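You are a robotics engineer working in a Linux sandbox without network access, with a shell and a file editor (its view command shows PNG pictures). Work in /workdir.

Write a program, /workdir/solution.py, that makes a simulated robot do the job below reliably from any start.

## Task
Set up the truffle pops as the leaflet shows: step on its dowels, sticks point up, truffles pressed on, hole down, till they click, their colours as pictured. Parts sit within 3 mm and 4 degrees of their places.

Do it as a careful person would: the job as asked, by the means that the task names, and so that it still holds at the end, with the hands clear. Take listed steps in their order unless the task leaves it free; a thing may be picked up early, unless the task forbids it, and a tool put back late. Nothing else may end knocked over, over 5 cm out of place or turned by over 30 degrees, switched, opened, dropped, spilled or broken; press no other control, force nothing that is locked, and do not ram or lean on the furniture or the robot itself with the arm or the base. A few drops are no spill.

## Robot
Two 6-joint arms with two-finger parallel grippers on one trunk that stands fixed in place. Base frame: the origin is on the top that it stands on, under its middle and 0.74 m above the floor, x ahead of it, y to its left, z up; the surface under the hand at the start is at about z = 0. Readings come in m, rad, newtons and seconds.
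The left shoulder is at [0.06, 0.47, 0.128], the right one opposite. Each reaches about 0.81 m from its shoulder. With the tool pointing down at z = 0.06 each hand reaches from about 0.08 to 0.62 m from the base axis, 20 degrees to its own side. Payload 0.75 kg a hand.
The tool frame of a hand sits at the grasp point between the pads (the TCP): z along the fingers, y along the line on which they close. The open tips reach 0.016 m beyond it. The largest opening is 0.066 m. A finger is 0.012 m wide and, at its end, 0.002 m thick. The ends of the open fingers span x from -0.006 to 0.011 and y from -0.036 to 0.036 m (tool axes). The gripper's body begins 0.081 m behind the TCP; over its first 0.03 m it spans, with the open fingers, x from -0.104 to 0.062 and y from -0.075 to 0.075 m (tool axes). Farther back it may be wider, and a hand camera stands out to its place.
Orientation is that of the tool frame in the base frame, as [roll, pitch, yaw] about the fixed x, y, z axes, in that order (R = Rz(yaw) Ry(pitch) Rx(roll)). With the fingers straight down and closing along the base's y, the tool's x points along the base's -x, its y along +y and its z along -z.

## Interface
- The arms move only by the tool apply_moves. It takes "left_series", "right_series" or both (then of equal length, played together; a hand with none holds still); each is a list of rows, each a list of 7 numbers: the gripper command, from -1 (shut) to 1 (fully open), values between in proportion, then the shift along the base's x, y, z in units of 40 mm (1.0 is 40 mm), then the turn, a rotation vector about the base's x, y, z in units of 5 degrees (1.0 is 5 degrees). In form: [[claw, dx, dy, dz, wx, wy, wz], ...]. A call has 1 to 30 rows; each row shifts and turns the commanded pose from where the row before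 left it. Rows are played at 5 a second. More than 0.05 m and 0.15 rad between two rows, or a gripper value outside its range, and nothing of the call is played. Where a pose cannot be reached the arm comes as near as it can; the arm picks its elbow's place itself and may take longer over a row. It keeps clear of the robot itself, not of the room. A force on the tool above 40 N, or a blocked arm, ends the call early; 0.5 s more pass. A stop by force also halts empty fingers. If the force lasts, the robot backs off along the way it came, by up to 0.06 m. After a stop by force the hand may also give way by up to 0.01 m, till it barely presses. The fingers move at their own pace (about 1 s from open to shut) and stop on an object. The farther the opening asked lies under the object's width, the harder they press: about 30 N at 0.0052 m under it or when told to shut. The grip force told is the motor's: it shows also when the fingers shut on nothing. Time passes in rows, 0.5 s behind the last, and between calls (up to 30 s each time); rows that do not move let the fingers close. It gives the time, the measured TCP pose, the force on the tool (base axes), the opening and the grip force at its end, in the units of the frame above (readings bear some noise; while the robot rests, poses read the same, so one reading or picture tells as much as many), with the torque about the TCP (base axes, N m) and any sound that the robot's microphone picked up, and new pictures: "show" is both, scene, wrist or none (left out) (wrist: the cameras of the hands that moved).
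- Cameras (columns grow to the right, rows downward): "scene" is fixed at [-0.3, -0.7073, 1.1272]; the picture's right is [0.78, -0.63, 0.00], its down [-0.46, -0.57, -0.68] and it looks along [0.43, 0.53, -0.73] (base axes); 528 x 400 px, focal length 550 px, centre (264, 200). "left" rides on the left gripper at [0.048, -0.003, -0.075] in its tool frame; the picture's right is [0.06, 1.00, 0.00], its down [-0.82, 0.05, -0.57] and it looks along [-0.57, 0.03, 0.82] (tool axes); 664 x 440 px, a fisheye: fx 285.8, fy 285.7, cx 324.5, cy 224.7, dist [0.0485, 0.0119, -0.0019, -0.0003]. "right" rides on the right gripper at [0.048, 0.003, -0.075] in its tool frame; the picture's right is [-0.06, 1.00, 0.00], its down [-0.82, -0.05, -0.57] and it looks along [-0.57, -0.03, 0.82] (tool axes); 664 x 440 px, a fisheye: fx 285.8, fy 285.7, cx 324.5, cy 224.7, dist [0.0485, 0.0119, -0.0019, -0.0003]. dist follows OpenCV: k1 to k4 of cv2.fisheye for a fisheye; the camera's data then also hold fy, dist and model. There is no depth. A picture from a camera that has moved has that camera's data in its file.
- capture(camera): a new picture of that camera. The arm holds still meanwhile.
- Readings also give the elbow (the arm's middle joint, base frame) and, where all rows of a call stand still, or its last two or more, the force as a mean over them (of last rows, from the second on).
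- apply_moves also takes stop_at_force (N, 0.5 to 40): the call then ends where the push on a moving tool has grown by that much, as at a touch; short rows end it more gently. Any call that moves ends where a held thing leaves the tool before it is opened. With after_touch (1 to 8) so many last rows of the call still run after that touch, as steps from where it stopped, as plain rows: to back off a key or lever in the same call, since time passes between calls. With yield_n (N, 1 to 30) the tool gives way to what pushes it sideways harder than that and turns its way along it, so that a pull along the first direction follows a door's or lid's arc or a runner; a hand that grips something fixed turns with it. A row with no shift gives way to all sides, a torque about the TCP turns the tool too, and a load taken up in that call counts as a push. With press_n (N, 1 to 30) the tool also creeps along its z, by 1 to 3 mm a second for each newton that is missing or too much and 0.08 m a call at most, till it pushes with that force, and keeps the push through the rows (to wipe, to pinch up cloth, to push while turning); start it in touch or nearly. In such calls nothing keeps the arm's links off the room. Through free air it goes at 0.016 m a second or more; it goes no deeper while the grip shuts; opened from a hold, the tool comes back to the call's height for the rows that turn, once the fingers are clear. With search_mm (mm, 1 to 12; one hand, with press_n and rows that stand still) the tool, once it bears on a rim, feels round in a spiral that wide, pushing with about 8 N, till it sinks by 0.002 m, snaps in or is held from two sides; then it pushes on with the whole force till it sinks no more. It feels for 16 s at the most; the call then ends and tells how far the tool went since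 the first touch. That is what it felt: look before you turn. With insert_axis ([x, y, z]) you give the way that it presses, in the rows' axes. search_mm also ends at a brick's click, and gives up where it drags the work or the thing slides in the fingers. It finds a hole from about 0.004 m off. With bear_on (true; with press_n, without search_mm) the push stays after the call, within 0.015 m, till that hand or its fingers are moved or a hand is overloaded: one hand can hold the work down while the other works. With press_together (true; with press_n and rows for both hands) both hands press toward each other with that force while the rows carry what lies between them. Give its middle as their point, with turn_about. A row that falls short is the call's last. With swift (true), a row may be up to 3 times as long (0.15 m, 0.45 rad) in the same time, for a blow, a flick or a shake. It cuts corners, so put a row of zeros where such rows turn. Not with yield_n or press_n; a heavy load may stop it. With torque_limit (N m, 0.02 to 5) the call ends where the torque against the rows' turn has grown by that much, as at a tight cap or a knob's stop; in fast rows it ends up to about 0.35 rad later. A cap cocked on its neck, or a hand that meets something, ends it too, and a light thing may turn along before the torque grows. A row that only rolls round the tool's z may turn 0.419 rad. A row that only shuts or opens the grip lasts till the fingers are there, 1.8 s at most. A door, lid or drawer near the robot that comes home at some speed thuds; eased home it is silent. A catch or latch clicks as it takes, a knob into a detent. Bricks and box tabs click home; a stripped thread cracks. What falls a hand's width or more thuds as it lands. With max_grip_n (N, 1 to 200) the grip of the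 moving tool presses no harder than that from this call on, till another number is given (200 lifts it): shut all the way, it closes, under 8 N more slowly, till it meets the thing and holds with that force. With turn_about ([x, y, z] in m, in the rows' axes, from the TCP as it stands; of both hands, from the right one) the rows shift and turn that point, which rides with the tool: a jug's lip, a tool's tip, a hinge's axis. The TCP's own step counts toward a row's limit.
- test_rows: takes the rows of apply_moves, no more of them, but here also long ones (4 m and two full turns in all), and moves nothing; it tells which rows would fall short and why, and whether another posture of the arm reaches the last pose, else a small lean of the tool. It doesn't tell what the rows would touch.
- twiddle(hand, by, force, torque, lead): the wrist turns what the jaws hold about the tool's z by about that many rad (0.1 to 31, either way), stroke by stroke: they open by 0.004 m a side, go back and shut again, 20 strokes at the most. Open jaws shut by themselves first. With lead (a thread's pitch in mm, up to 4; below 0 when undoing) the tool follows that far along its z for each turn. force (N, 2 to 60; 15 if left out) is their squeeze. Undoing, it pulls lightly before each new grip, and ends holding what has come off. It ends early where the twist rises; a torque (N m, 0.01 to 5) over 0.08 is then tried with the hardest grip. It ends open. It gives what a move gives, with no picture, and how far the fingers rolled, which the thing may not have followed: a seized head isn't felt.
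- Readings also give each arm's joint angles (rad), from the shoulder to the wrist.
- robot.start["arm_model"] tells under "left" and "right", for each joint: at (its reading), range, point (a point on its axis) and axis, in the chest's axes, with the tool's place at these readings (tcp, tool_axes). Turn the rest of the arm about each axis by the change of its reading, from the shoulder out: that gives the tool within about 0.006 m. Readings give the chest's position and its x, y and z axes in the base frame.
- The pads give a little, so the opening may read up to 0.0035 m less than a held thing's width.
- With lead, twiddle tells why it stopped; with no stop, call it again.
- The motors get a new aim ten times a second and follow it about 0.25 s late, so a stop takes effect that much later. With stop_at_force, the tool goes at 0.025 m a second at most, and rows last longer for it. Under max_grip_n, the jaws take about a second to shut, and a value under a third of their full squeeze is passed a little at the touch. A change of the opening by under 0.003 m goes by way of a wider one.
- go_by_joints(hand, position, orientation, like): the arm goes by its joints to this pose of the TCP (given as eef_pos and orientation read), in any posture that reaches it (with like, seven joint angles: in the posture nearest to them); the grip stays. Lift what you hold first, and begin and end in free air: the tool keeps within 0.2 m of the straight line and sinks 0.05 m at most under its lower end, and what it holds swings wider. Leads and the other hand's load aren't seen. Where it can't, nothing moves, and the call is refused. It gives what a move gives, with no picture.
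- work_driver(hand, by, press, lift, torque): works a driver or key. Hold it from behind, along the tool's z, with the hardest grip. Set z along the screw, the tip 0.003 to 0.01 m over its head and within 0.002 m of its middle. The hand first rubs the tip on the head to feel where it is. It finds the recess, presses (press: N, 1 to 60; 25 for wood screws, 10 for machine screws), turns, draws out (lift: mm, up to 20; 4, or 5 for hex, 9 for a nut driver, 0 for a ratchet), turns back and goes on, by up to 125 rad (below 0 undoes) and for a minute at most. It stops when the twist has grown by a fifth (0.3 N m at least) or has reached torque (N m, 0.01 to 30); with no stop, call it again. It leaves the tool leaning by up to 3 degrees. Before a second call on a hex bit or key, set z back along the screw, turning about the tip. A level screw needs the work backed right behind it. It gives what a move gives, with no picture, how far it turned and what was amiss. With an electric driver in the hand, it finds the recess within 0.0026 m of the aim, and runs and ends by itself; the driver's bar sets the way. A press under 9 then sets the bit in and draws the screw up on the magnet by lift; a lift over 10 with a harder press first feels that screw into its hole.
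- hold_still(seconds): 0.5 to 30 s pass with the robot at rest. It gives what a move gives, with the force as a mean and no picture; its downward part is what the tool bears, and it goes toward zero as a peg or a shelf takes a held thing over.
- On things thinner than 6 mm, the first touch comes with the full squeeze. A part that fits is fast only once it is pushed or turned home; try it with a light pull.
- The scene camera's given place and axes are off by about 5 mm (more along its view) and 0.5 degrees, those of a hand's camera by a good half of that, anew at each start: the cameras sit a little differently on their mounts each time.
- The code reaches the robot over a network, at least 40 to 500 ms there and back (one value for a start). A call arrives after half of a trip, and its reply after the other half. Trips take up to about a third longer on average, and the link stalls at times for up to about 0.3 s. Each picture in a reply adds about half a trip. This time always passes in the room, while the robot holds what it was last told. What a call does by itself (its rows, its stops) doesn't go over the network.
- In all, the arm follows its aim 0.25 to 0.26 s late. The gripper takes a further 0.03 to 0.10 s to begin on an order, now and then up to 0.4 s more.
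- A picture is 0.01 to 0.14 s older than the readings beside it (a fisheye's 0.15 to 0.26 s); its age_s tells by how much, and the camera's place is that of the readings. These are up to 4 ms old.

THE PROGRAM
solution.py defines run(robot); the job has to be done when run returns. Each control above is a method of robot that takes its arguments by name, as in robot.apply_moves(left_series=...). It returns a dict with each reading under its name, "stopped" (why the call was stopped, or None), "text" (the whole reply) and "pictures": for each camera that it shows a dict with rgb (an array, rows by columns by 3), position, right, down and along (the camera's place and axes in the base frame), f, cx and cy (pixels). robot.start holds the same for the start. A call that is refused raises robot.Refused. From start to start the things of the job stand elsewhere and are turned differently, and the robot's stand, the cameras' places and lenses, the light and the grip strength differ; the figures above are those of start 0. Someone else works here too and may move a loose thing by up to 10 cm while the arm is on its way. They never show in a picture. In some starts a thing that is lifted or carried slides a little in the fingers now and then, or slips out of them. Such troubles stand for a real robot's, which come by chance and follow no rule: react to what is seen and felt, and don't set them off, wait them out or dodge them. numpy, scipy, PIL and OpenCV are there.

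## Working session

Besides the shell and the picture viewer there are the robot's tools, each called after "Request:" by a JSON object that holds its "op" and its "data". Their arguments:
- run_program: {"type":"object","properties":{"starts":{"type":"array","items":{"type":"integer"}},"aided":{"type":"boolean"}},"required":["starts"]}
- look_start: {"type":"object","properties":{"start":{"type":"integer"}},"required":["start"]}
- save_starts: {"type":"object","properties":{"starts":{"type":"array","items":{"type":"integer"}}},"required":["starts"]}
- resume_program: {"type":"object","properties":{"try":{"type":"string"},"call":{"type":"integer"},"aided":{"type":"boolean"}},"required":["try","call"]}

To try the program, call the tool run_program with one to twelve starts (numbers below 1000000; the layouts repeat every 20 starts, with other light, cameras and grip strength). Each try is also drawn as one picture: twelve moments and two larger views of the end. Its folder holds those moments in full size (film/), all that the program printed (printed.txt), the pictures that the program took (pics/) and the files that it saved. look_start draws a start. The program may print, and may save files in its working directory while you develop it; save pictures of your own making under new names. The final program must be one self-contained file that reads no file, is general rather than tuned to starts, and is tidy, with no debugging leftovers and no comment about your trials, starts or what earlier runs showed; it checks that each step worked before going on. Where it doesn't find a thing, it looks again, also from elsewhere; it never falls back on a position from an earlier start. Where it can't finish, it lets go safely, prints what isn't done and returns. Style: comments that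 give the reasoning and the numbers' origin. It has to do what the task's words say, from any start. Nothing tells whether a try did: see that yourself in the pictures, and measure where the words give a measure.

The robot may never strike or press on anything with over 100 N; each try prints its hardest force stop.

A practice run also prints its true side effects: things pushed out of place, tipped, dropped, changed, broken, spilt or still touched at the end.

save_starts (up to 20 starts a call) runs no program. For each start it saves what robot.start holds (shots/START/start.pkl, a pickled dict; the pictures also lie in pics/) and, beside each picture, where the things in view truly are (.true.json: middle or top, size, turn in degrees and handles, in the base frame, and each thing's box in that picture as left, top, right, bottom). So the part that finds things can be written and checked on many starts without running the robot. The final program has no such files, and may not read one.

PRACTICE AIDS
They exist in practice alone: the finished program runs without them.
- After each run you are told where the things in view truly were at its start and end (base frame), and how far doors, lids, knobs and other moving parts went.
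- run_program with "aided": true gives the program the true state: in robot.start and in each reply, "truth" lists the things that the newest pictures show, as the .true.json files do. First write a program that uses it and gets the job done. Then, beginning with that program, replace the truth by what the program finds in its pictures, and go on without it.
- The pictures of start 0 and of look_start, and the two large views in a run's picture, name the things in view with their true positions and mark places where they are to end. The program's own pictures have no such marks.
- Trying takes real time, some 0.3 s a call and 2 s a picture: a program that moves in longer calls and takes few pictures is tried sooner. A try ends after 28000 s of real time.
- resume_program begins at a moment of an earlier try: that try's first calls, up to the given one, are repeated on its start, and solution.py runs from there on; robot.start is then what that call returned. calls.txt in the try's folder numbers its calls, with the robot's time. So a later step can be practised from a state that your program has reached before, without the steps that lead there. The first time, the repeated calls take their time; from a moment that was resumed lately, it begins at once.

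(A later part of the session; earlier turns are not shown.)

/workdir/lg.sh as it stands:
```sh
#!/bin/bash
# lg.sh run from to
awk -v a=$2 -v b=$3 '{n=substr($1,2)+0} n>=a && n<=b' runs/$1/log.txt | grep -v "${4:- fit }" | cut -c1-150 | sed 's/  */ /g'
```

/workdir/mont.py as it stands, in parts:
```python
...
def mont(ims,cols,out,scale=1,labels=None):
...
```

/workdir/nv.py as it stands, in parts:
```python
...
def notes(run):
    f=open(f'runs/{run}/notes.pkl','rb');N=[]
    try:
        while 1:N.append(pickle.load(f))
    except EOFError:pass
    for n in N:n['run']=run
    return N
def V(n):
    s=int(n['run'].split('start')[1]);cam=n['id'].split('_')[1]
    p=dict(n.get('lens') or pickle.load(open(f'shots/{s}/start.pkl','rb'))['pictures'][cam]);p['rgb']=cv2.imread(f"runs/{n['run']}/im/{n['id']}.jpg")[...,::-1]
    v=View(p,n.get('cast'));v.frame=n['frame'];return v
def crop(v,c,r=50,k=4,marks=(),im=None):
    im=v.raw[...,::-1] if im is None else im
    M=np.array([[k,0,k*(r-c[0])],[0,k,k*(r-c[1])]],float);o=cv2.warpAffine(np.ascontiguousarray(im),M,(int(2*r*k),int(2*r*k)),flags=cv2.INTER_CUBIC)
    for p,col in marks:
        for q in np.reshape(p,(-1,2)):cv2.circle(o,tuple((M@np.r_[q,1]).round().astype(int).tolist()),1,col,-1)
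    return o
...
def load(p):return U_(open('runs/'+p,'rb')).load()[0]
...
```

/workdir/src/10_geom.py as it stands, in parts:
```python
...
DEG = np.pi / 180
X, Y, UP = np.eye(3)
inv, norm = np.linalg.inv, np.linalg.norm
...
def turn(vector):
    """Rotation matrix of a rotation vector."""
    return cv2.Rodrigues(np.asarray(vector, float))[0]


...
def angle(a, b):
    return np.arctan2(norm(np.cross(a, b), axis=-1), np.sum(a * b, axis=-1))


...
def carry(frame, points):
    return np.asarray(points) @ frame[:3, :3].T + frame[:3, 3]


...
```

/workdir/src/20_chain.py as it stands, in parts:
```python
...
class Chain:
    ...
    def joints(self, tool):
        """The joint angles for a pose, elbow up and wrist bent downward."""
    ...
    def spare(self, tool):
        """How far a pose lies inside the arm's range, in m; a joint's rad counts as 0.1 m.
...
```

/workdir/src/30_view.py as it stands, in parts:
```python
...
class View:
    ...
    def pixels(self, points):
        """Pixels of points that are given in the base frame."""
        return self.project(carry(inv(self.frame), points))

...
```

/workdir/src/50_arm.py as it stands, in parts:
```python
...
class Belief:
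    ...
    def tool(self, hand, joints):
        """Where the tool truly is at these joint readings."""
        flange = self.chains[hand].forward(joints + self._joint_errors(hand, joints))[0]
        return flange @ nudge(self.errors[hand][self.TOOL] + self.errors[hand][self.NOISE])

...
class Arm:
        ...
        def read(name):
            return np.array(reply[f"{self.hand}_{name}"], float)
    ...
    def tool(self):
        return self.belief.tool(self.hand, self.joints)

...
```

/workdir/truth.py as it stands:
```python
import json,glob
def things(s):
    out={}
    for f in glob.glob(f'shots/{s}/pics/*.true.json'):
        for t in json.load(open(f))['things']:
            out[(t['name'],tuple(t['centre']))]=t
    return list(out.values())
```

```bash
cd /workdir && ./lg.sh 013_start7 55 70 | head -30; ./lg.sh 013_start7 135 175 | head -50; ./lg.sh 013_start7 425 470; ls runs/013_start7 runs/013_start7/film; ls runs/013_start7/ck | sort -n | tr '\n' ' '
```

```text
[55 140] load moved [-1.3 0. 0. ] [ 0. 1. -0.]
[55 140] settle [-1.4 -2.8 1.1]
[56 142] load moved [1.3 0. 0. ] [-0. -1. -0.]
[56 142] settle [ 0.2 1.2 -0.2]
[57 144] settle [-0.5 0.8 1. ]
[58 146] load moved [-1.3 0. 0. ] [0. 1. 0.]
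[58 146] settle [-0.4 -1.7 -0.5]
[59 147] load moved [1.3 0. 0. ] [-0. -1. 0.]
[59 147] settle [-1.6 2. -0.6]
[60 149] settle [ 0.6 -0.3 -0.5]
[61 151] over [0.4 0. 9.4] [-0.3 0.5 -0.3] [0.6 2. 4.1] TRUE d[ 1.6 -0.8 0. ] z0.112 yaw-95.0 tilt1
[62 152] over [ 2. 0.2 -0.4] [-0.5 -0.1 0.2] [-1.6 -0.7 7.8] TRUE d[ 1.5 -0.8 -0.4] z0.102 yaw-94.0 tilt2
[65 157] point 0 [-0.3 0.6 -0. ] 0.55 0.44 TRUE d[ 1.5 -0.9 -0.6] z0.102 yaw-94.0 tilt0
[65 157] merit 18.8
[65 157] STICK left holder 7 -> 1 lean 35
[68 166] socket TRUE d[-2.1 2.4 -0.6] z0.07 yaw-90.0 tilt0
[69 169] socket TRUE d[-2.3 2.5 -0.3] z0.07 yaw-90.0 tilt0
[70 170] socket TRUE d[-2.4 2.4 -0.4] z0.07 yaw-90.0 tilt0
[135 306] load moved [1.3 0. 0.5] [ 0. -1. -0.]
[135 306] settle [-0.1 -1.2 0.7]
[136 308] settle [-1.5 1.5 -1.4]
[137 310] settle [-0.8 -0.2 -5.1]
[138 311] over [-0.1 0.2 12.8] [ 0.5 0.9 -0.2] [ 0.9 -4.6 2.9] TRUE d[-0.2 1.4 0.3] z0.115 yaw-100.0 tilt1
[139 313] over [-0.3 0.4 1.9] [ 0.6 0.9 -0.2] [ 1.1 -1.2 2.2] TRUE d[-0.4 1. 0.2] z0.104 yaw-99.0 tilt1
[142 318] point 2 [-0. -0.3 -0. ] 0.6 0.54 TRUE d[-0.3 -0.5 0. ] z0.102 yaw-98.0 tilt0
[142 318] merit 30.8
[142 318] STICK right stand 2 -> 1 lean 5
[145 330] socket TRUE d[ 0.1 -0.5 0. ] z0.102 yaw-98.0 tilt0
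[146 332] socket TRUE d[ 0.3 -0.2 -0.1] z0.102 yaw-98.0 tilt0
[147 333] socket TRUE d[ 0.2 -0.3 -0.1] z0.102 yaw-98.0 tilt0
[148 335] grip stick tries 1 miss [ 0.2 -0.4 0.2] opening 0.0038
[148 335] socket TRUE d[ 0.1 -0.3 -0.1] z0.102 yaw-99.0 tilt0
[148 335] leans [-0. 0.3 0. ] TRUE d[ 0.4 -0.6 -0.1] z0.102 yaw-99.0 tilt0
[150 338] merit 15.4
[151 340] load moved [ 2.6 -0.3 0. ] [-0.2 -1.9 -0. ]
[153 344] settle [-0.2 -1.7 1.2]
[154 346] settle [ 0.3 -0.8 0.1]
[155 348] settle [0.7 1.7 1.1]
[156 350] settle [-0.7 -0.2 1. ]
[157 352] over [0.5 0.2 8.7] [-0. 0.2 -0.3] [0.4 0.9 3.1] TRUE d[ 1.1 -1.3 -1.1] z0.109 yaw-97.0 tilt0
[158 353] over [1.8 0.2 1.2] [ 0.2 -0.3 -0.4] [1. 0.8 9.7] TRUE d[ 0.7 -1.4 -0.8] z0.102 yaw-97.0 tilt1
[161 358] point 1 [ 0.3 -0.6 -0. ] 0.56 0.51 TRUE d[ 0.8 -1.1 0.5] z0.102 yaw-97.0 tilt0
[161 358] merit 25.3
[161 358] STICK left holder 6 -> 2 lean 25
[163 365] socket TRUE d[-2.1 0.6 -0.2] z0.07 yaw-89.0 tilt0
[164 367] socket TRUE d[-1.6 0.6 -0. ] z0.07 yaw-89.0 tilt0
[165 368] socket TRUE d[-2. 0.6 -0. ] z0.07 yaw-89.0 tilt0
[166 370] socket TRUE d[-2. 0.5 0. ] z0.07 yaw-89.0 tilt0
[167 371] socket TRUE d[-1.5 0.7 0.1] z0.07 yaw-89.0 tilt0
[168 372] grip stick tries 3 miss [ 1.2 1. -0.5] opening 0.0038
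[168 372] socket TRUE d[-2.6 -0.4 0. ] z0.07 yaw-89.0 tilt1
[168 372] leans [0. 1.1 0. ] TRUE d[-2. 1.3 0.1] z0.07 yaw-89.0 tilt1
[170 376] merit 12.8
[171 381] load moved [ 2.6 -0. -0.5] [-0. -1.9 -0. ]
[173 384] settle [ 0.4 3.8 -3.7]
[174 386] settle [ 2.4 -1.1 1.2]
[175 388] load moved [-1.3 -0. 0. ] [ 0. 1. -0.]
[175 388] settle [-1.5 0.8 -1.8]
[434 988] >> the left upper arm leant on something, up to 46 N | hardest press of base, trunk or arm so far: 42 N | stops so far: 1 | stopped in ro
[434 988] SETBACK stopped in row 8 (left hand): the arm was blocked (upper arm on something outside); the commanded pose is now the measured one
[435 988] >> the left upper arm leant on something, up to 9 N | hardest press of base, trunk or arm so far: 42 N | stops so far: 1
[436 989] >> hardest press of base, trunk or arm so far: 42 N | stops so far: 1
[437 994] >> hardest press of base, trunk or arm so far: 42 N | stops so far: 1
[438 1000] >> hardest press of base, trunk or arm so far: 42 N | stops so far: 1
[440 1004] >> hardest press of base, trunk or arm so far: 42 N | stops so far: 1
[441 1007] >> hardest press of base, trunk or arm so far: 42 N | stops so far: 1
[442 1010] >> hardest press of base, trunk or arm so far: 42 N | stops so far: 1
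[443 1013] >> hardest press of base, trunk or arm so far: 42 N | stops so far: 1
[444 1016] >> hardest press of base, trunk or arm so far: 42 N | stops so far: 1
[445 1019] >> hardest press of base, trunk or arm so far: 42 N | stops so far: 1
[446 1022] >> the left upper arm leant on something, up to 55 N | hardest press of base, trunk or arm so far: 55 N | stops so far: 2 | stopped in r
[446 1022] SETBACK stopped in row 9 (left hand): the arm was blocked (upper arm on something outside); the commanded pose is now the measured one
[447 1022] >> the left upper arm leant on something, up to 14 N | hardest press of base, trunk or arm so far: 55 N | stops so far: 2
[448 1023] >> hardest press of base, trunk or arm so far: 55 N | stops so far: 2
[449 1028] >> hardest press of base, trunk or arm so far: 55 N | stops so far: 2
[450 1034] >> hardest press of base, trunk or arm so far: 55 N | stops so far: 2
[452 1038] >> hardest press of base, trunk or arm so far: 55 N | stops so far: 2
[453 1041] >> hardest press of base, trunk or arm so far: 55 N | stops so far: 2
[454 1044] >> hardest press of base, trunk or arm so far: 55 N | stops so far: 2
[455 1047] >> hardest press of base, trunk or arm so far: 55 N | stops so far: 2
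[456 1050] >> hardest press of base, trunk or arm so far: 55 N | stops so far: 2
[457 1053] >> hardest press of base, trunk or arm so far: 55 N | stops so far: 2
[458 1056] >> the left upper arm leant on something, up to 42 N | hardest press of base, trunk or arm so far: 55 N | stops so far: 3 | stopped in r
[458 1056] SETBACK stopped in row 8 (left hand): the arm was blocked (upper arm on something outside); the commanded pose is now the measured one
[458 1056] END False {'holder': set(), 'stand': {0, 1, 2, 3, 4, 5, 6, 7}} {0, 1, 2, 3} cpu 51.420565013
runs/013_start7:
calls.txt
ck
film
film.png
im
log.txt
notes.pkl
pics
printed.txt
solution.py

runs/013_start7/film:
00_0s.png
01_29s.png
02_87s.png
03_127s.png
04_182s.png
05_254s.png
06_394s.png
07_550s.png
08_678s.png
09_794s.png
10_966s.png
11_1056s.png
0.pkl 25.pkl 43.pkl 65.pkl 122.pkl 130.pkl 142.pkl 161.pkl 182.pkl 198.pkl 218.pkl 253.pkl 271.pkl 287.pkl 302.pkl 309.pkl 316.pkl 330.pkl 337.pkl 351.pkl 360.pkl 372.pkl 379.pkl 391.pkl 400.pkl 413.pkl 419.pkl 434.pkl 446.pkl 
```

```bash
cd /workdir && python3 mont.py 2 1.6 runs/013_start7/film/05_254s.png runs/013_start7/film/11_1056s.png; cat mont.py; grep -v "hardest press" runs/013_start7/log.txt | grep -v " fit " | awk '{n=substr($1,2)+0} n>=413' | cut -c1-170 | head -40
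```

```text
import sys,cv2,numpy as np,os
def mont(ims,cols,out,scale=1,labels=None):
    o=[]
    for i,im in enumerate(ims):
        if isinstance(im,str):
            l=os.path.basename(im); im=cv2.imread(im)
        else: l=''
        if labels: l=str(labels[i])
        im=cv2.resize(im,None,fx=scale,fy=scale,interpolation=cv2.INTER_CUBIC if scale>1 else cv2.INTER_AREA) if scale!=1 else im.copy()
        cv2.putText(im,l,(4,14),0,0.45,(0,255,255),1); o.append(im)
    h=max(i.shape[0] for i in o);w=max(i.shape[1] for i in o)
    o=[cv2.copyMakeBorder(i,0,h-i.shape[0],0,w-i.shape[1],0) for i in o]
    while len(o)%cols:o.append(o[0]*0)
    cv2.imwrite(out,np.vstack([np.hstack(o[i:i+cols]) for i in range(0,len(o),cols)]))
if __name__=='__main__':
    mont(sys.argv[3:],int(sys.argv[1]),'/workdir/v/m.png',float(sys.argv[2]))
[413 930]    POP 0 TRUE d[1.4 1.  1.6] z0.151 yaw-80.0 tilt2
[413 930]    merit 25.1
[414 934]      ball [301.4 -90.3  29.9] 0.178 1.0 dark 0.97 tilt 0 TRUE d[ 0.6  0.3 -0.9] z0.029 yaw-69.0 tilt0
[414 934]    merit 26.2
[414 934] TRUFFLE right raspberry -> 7 lean 5
[415 937]      ball [301.6 -90.3  30.3] 0.138 1.0 dark 0.96 tilt 0 TRUE d[ 0.4  0.3 -1.3] z0.029 yaw-69.0 tilt0
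[416 940]      ball [301.6 -91.1  29.2] 0.106 0.83 dark 1.0 tilt 0 TRUE d[ 0.4  1.1 -0.2] z0.029 yaw-69.0 tilt0
[417 941]      ball [302.2 -90.4  29.4] 0.094 0.75 dark 1.03 tilt 0 TRUE d[-0.2  0.4 -0.4] z0.029 yaw-69.0 tilt0
[418 943]      ball [302.  -90.3  29.4] 0.092 0.67 dark 0.99 tilt 0 TRUE d[-0.   0.3 -0.4] z0.029 yaw-69.0 tilt0
[419 944]    grip truffle tries 2 miss [-0.9  0.1 -0.4] opening 0.0301
[419 944] SETBACK the raspberry truffle isn't where it was
[434 988] SETBACK stopped in row 8 (left hand): the arm was blocked (upper arm on something outside); the commanded pose is now the measured one
[446 1022] SETBACK stopped in row 9 (left hand): the arm was blocked (upper arm on something outside); the commanded pose is now the measured one
[458 1056] SETBACK stopped in row 8 (left hand): the arm was blocked (upper arm on something outside); the commanded pose is now the measured one
[458 1056] END False {'holder': set(), 'stand': {0, 1, 2, 3, 4, 5, 6, 7}} {0, 1, 2, 3} cpu 51.420565013
```

View /workdir/v/m.png

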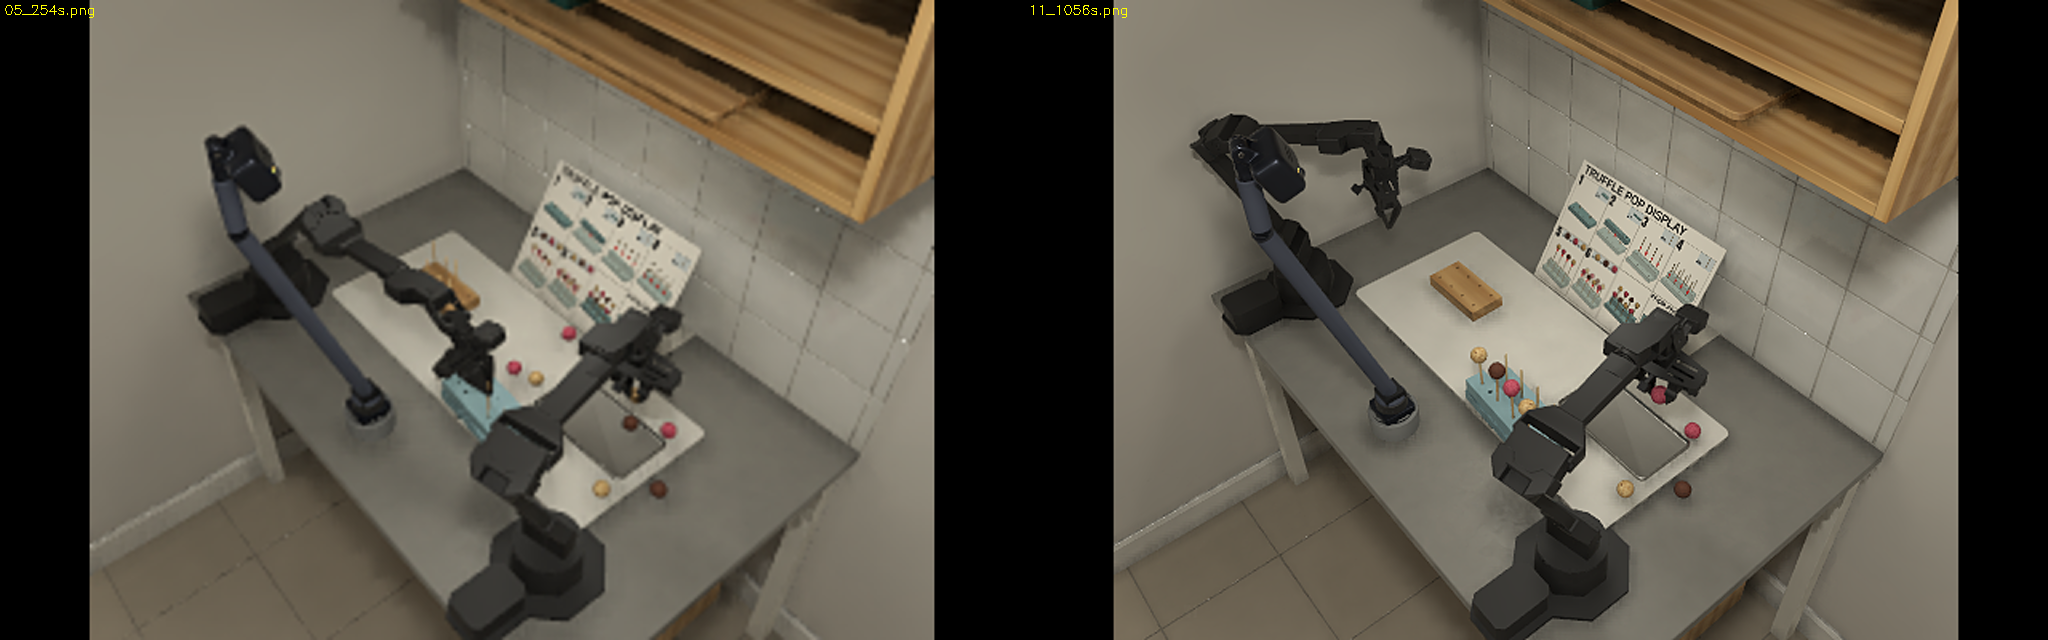

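```bash
cd /workdir && sed -n '432,435p;78,80p' runs/013_start7/calls.txt | cut -c1-400; cat ld.py; cat > t1.py <<'E'
from nv import *
for c in (122,434,446):
    j=load(f'013_start7/ck/{c}.pkl');a=j.arms[0]
    print(c,a.joints,a.tool[:3,3],a.chain.shoulder,a.chain.upper,a.chain.fore,a.chain.hand, a.chain.spare(a.reading),a.chain.spare(a.tool))
    w,l=a.joints[:2];print('elbow',a.chain.shoulder+turn(UP*w)@turn(Y*l)@X*a.chain.upper, j.belief.errors['left'][:6]/DEG)
E
python3 t1.py
```

```text
78 187.2 s apply_moves
79 189.2 s apply_moves
80 191.1 s apply_moves
432 982.6 s apply_moves
433 985.3 s apply_moves
434 987.6 s apply_moves
435 988.4 s apply_moves
import glob,pickle,sys
for f in sorted(glob.glob('/workdir/src/*.py')): exec(compile(open(f).read(),f,'exec'))
from mont import mont
from truth import things
np.set_printoptions(suppress=True,linewidth=190,precision=2)
122 [-1.43 -0.66  0.63  0.04  1.01 -0.02] [ 0.15 -0.18  0.16] [0.06 0.47 0.13] 0.3059088753207399 0.29994431149798456 0.1998406615281285 0.017998013490812648 0.022816767467844556
elbow [0.09 0.23 0.32] [-0.25 -0.08  0.07 -0.75 -1.26 -1.85]
434 [-0.75 -1.86  1.83  0.02  1.6  -0.4 ] [0.22 0.32 0.23] [0.06 0.47 0.13] 0.3059088753207399 0.29994431149798456 0.1998406615281285 0.05220768438427346 0.055004952362400286
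elbow [-0.    0.53  0.42] [-0.39 -0.33  0.23 -0.47 -1.38 -2.09]
446 [-0.74 -1.86  1.83  0.03  1.6  -0.41] [0.22 0.33 0.23] [0.06 0.47 0.13] 0.3059088753207399 0.29994431149798456 0.1998406615281285 0.0516124478878659 0.05440237334986853
elbow [-0.    0.53  0.42] [-0.39 -0.33  0.23 -0.47 -1.38 -2.09]
```

```bash
cd /workdir && ./lg.sh 013_start7 419 433 xxx | head -60; ls runs/013_start7/im | awk -F_ '$1>=419 && $1<=426' | tr '\n' ' '; python3 mont.py 3 1 runs/013_start7/im/0419_right.jpg runs/013_start7/im/042[4-7]*.jpg runs/013_start7/im/0309_*.jpg
```

```text
[419 944] grip truffle tries 2 miss [-0.9 0.1 -0.4] opening 0.0301
[419 944] SETBACK the raspberry truffle isn't where it was
0419_right.jpg 0425_left.jpg 
```

View /workdir/v/m.png

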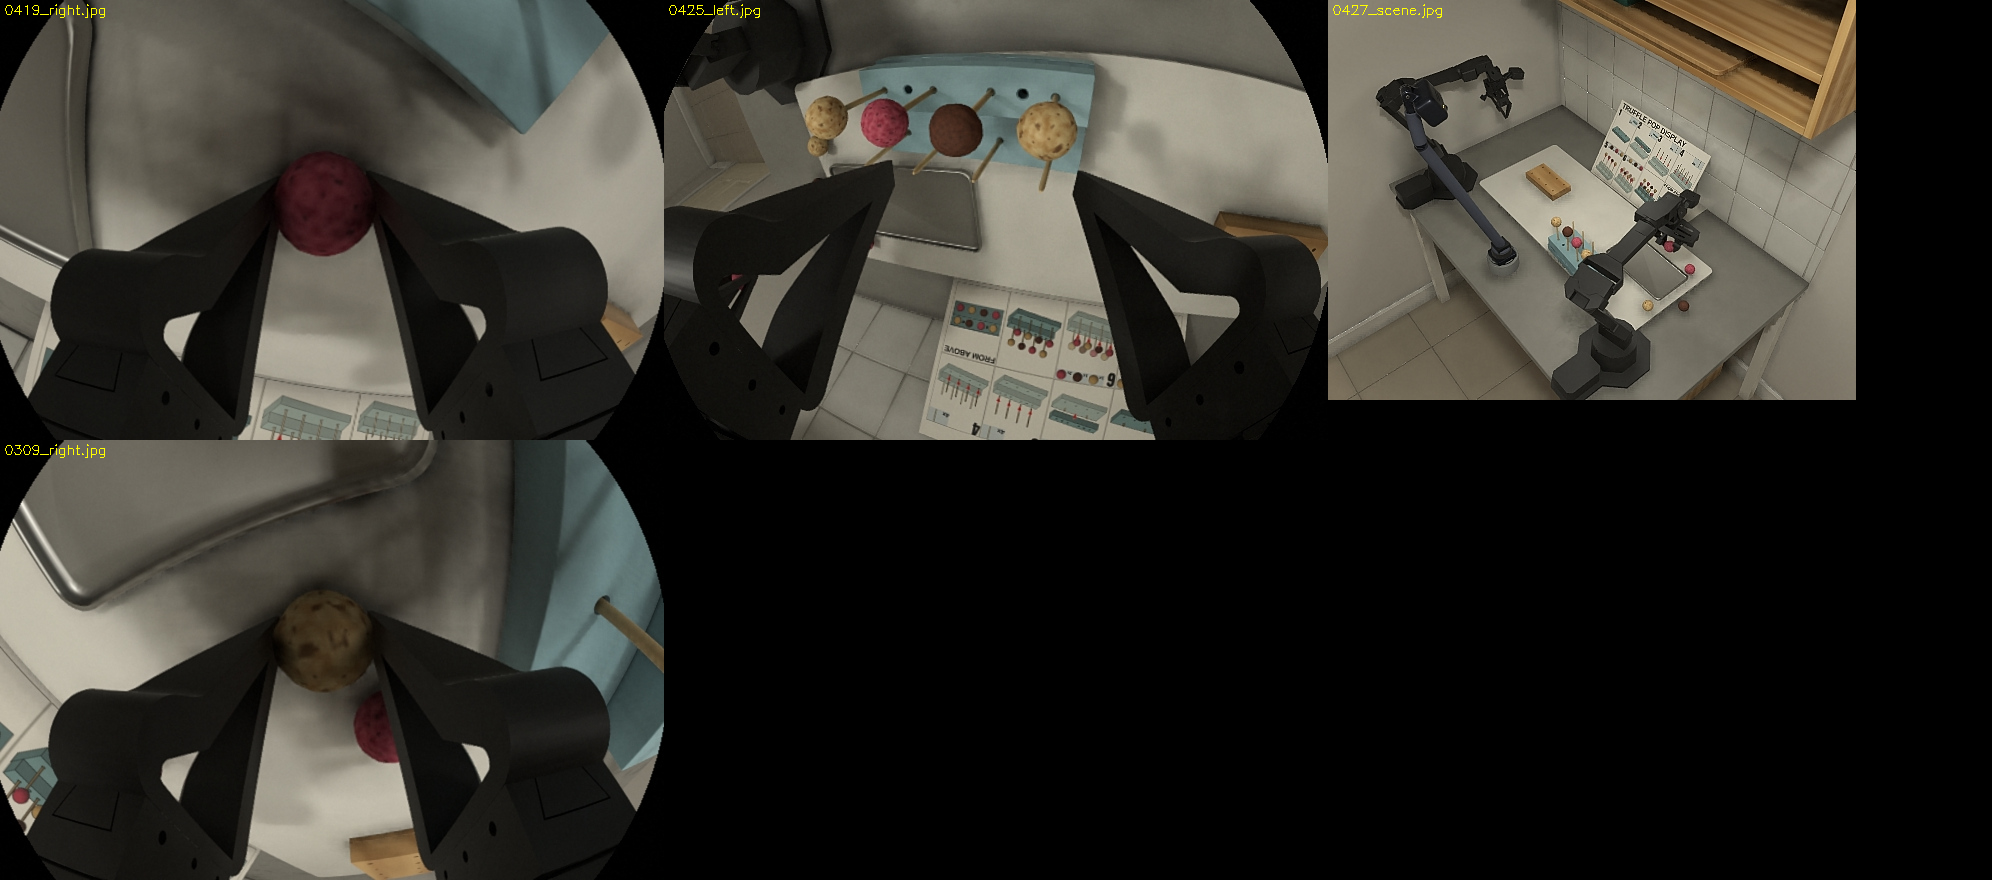

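```bash
cd /workdir && cat > t1.py <<'E'
from nv import *
import re,os
rows=[]
for s in (0,1,2,3,7,9,10,14):
    run=f'013_start{s}';N=notes(run);j=load(run+'/ck/'+sorted(os.listdir('runs/'+run+'/ck'))[1]);log=open(f'runs/{run}/log.txt').read()
    S={int(m[1]):np.array(m[2].split(),float) for m in re.finditer(r'\[(\d+) \d+\] +settle \[(.*)\]',log)}
    for n in N:
        if n['tag']=='thread':
            c=int(n['id'][:4]);a=j.arms[n['id'][5]=='r'];q=a.chain.joints(n['frame']@inv(a.mount));k=c;L=[]
            while k in S:L.append(S[k]);k-=1
            rows.append((q[2],n['kind'],np.array(L[::-1]),f'[{c+1} ' in ''.join(l for l in log.split('\n') if 'MISSED' in l),angle((n['frame']@inv(a.mount))[:3,2],-UP)/DEG))
for lo,hi in((0,.7),(.7,.85),(.85,1),(1,1.2),(1.2,1.5),(1.5,3)):
    R=[r for r in rows if lo<=r[0]<hi]
    if not R:continue
    A=np.concatenate([r[2][1:] for r in R])
    print(lo,hi,len(R),'settles',np.mean([len(r[2]) for r in R]).round(1),'rms xy',np.sqrt((A[:,:2]**2).sum(1).mean()).round(2),'z',A[:,2].std().round(2),'missed',sum(r[3] for r in R),'lean',np.mean([r[4] for r in R]).round())
O=[]
for n in notes('013_start7'):
    if n['tag']=='thread' and int(n['id'][:4]) in (60,82,98,106,113,120,137,156):
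        v=V(n);c=v.pixels(n['T'][:3,3]);O.append(crop(v,c,22,10,[(c,(0,0,255)),(v.pixels(carry(n['seat'],UP*.018)),(0,255,0))]))
        v=V({**n,'id':f"{int(n['id'][:4])+1:04d}"+n['id'][4:]});O.append(crop(v,c,22,10,[(c,(0,0,255))]))
mont(O,4,'v/m.png')
E
python3 t1.py
```

```text
0 0.7 16 settles 4.5 rms xy 1.67 z 3.61 missed 8 lean 24.0
0.7 0.85 10 settles 3.3 rms xy 1.47 z 2.61 missed 0 lean 16.0
0.85 1 23 settles 3.5 rms xy 1.38 z 1.84 missed 2 lean 11.0
1 1.2 21 settles 3.3 rms xy 1.03 z 1.48 missed 2 lean 10.0
1.2 1.5 28 settles 2.9 rms xy 0.96 z 0.58 missed 3 lean 8.0
1.5 3 37 settles 3.1 rms xy 1.18 z 0.68 missed 2 lean 11.0
```

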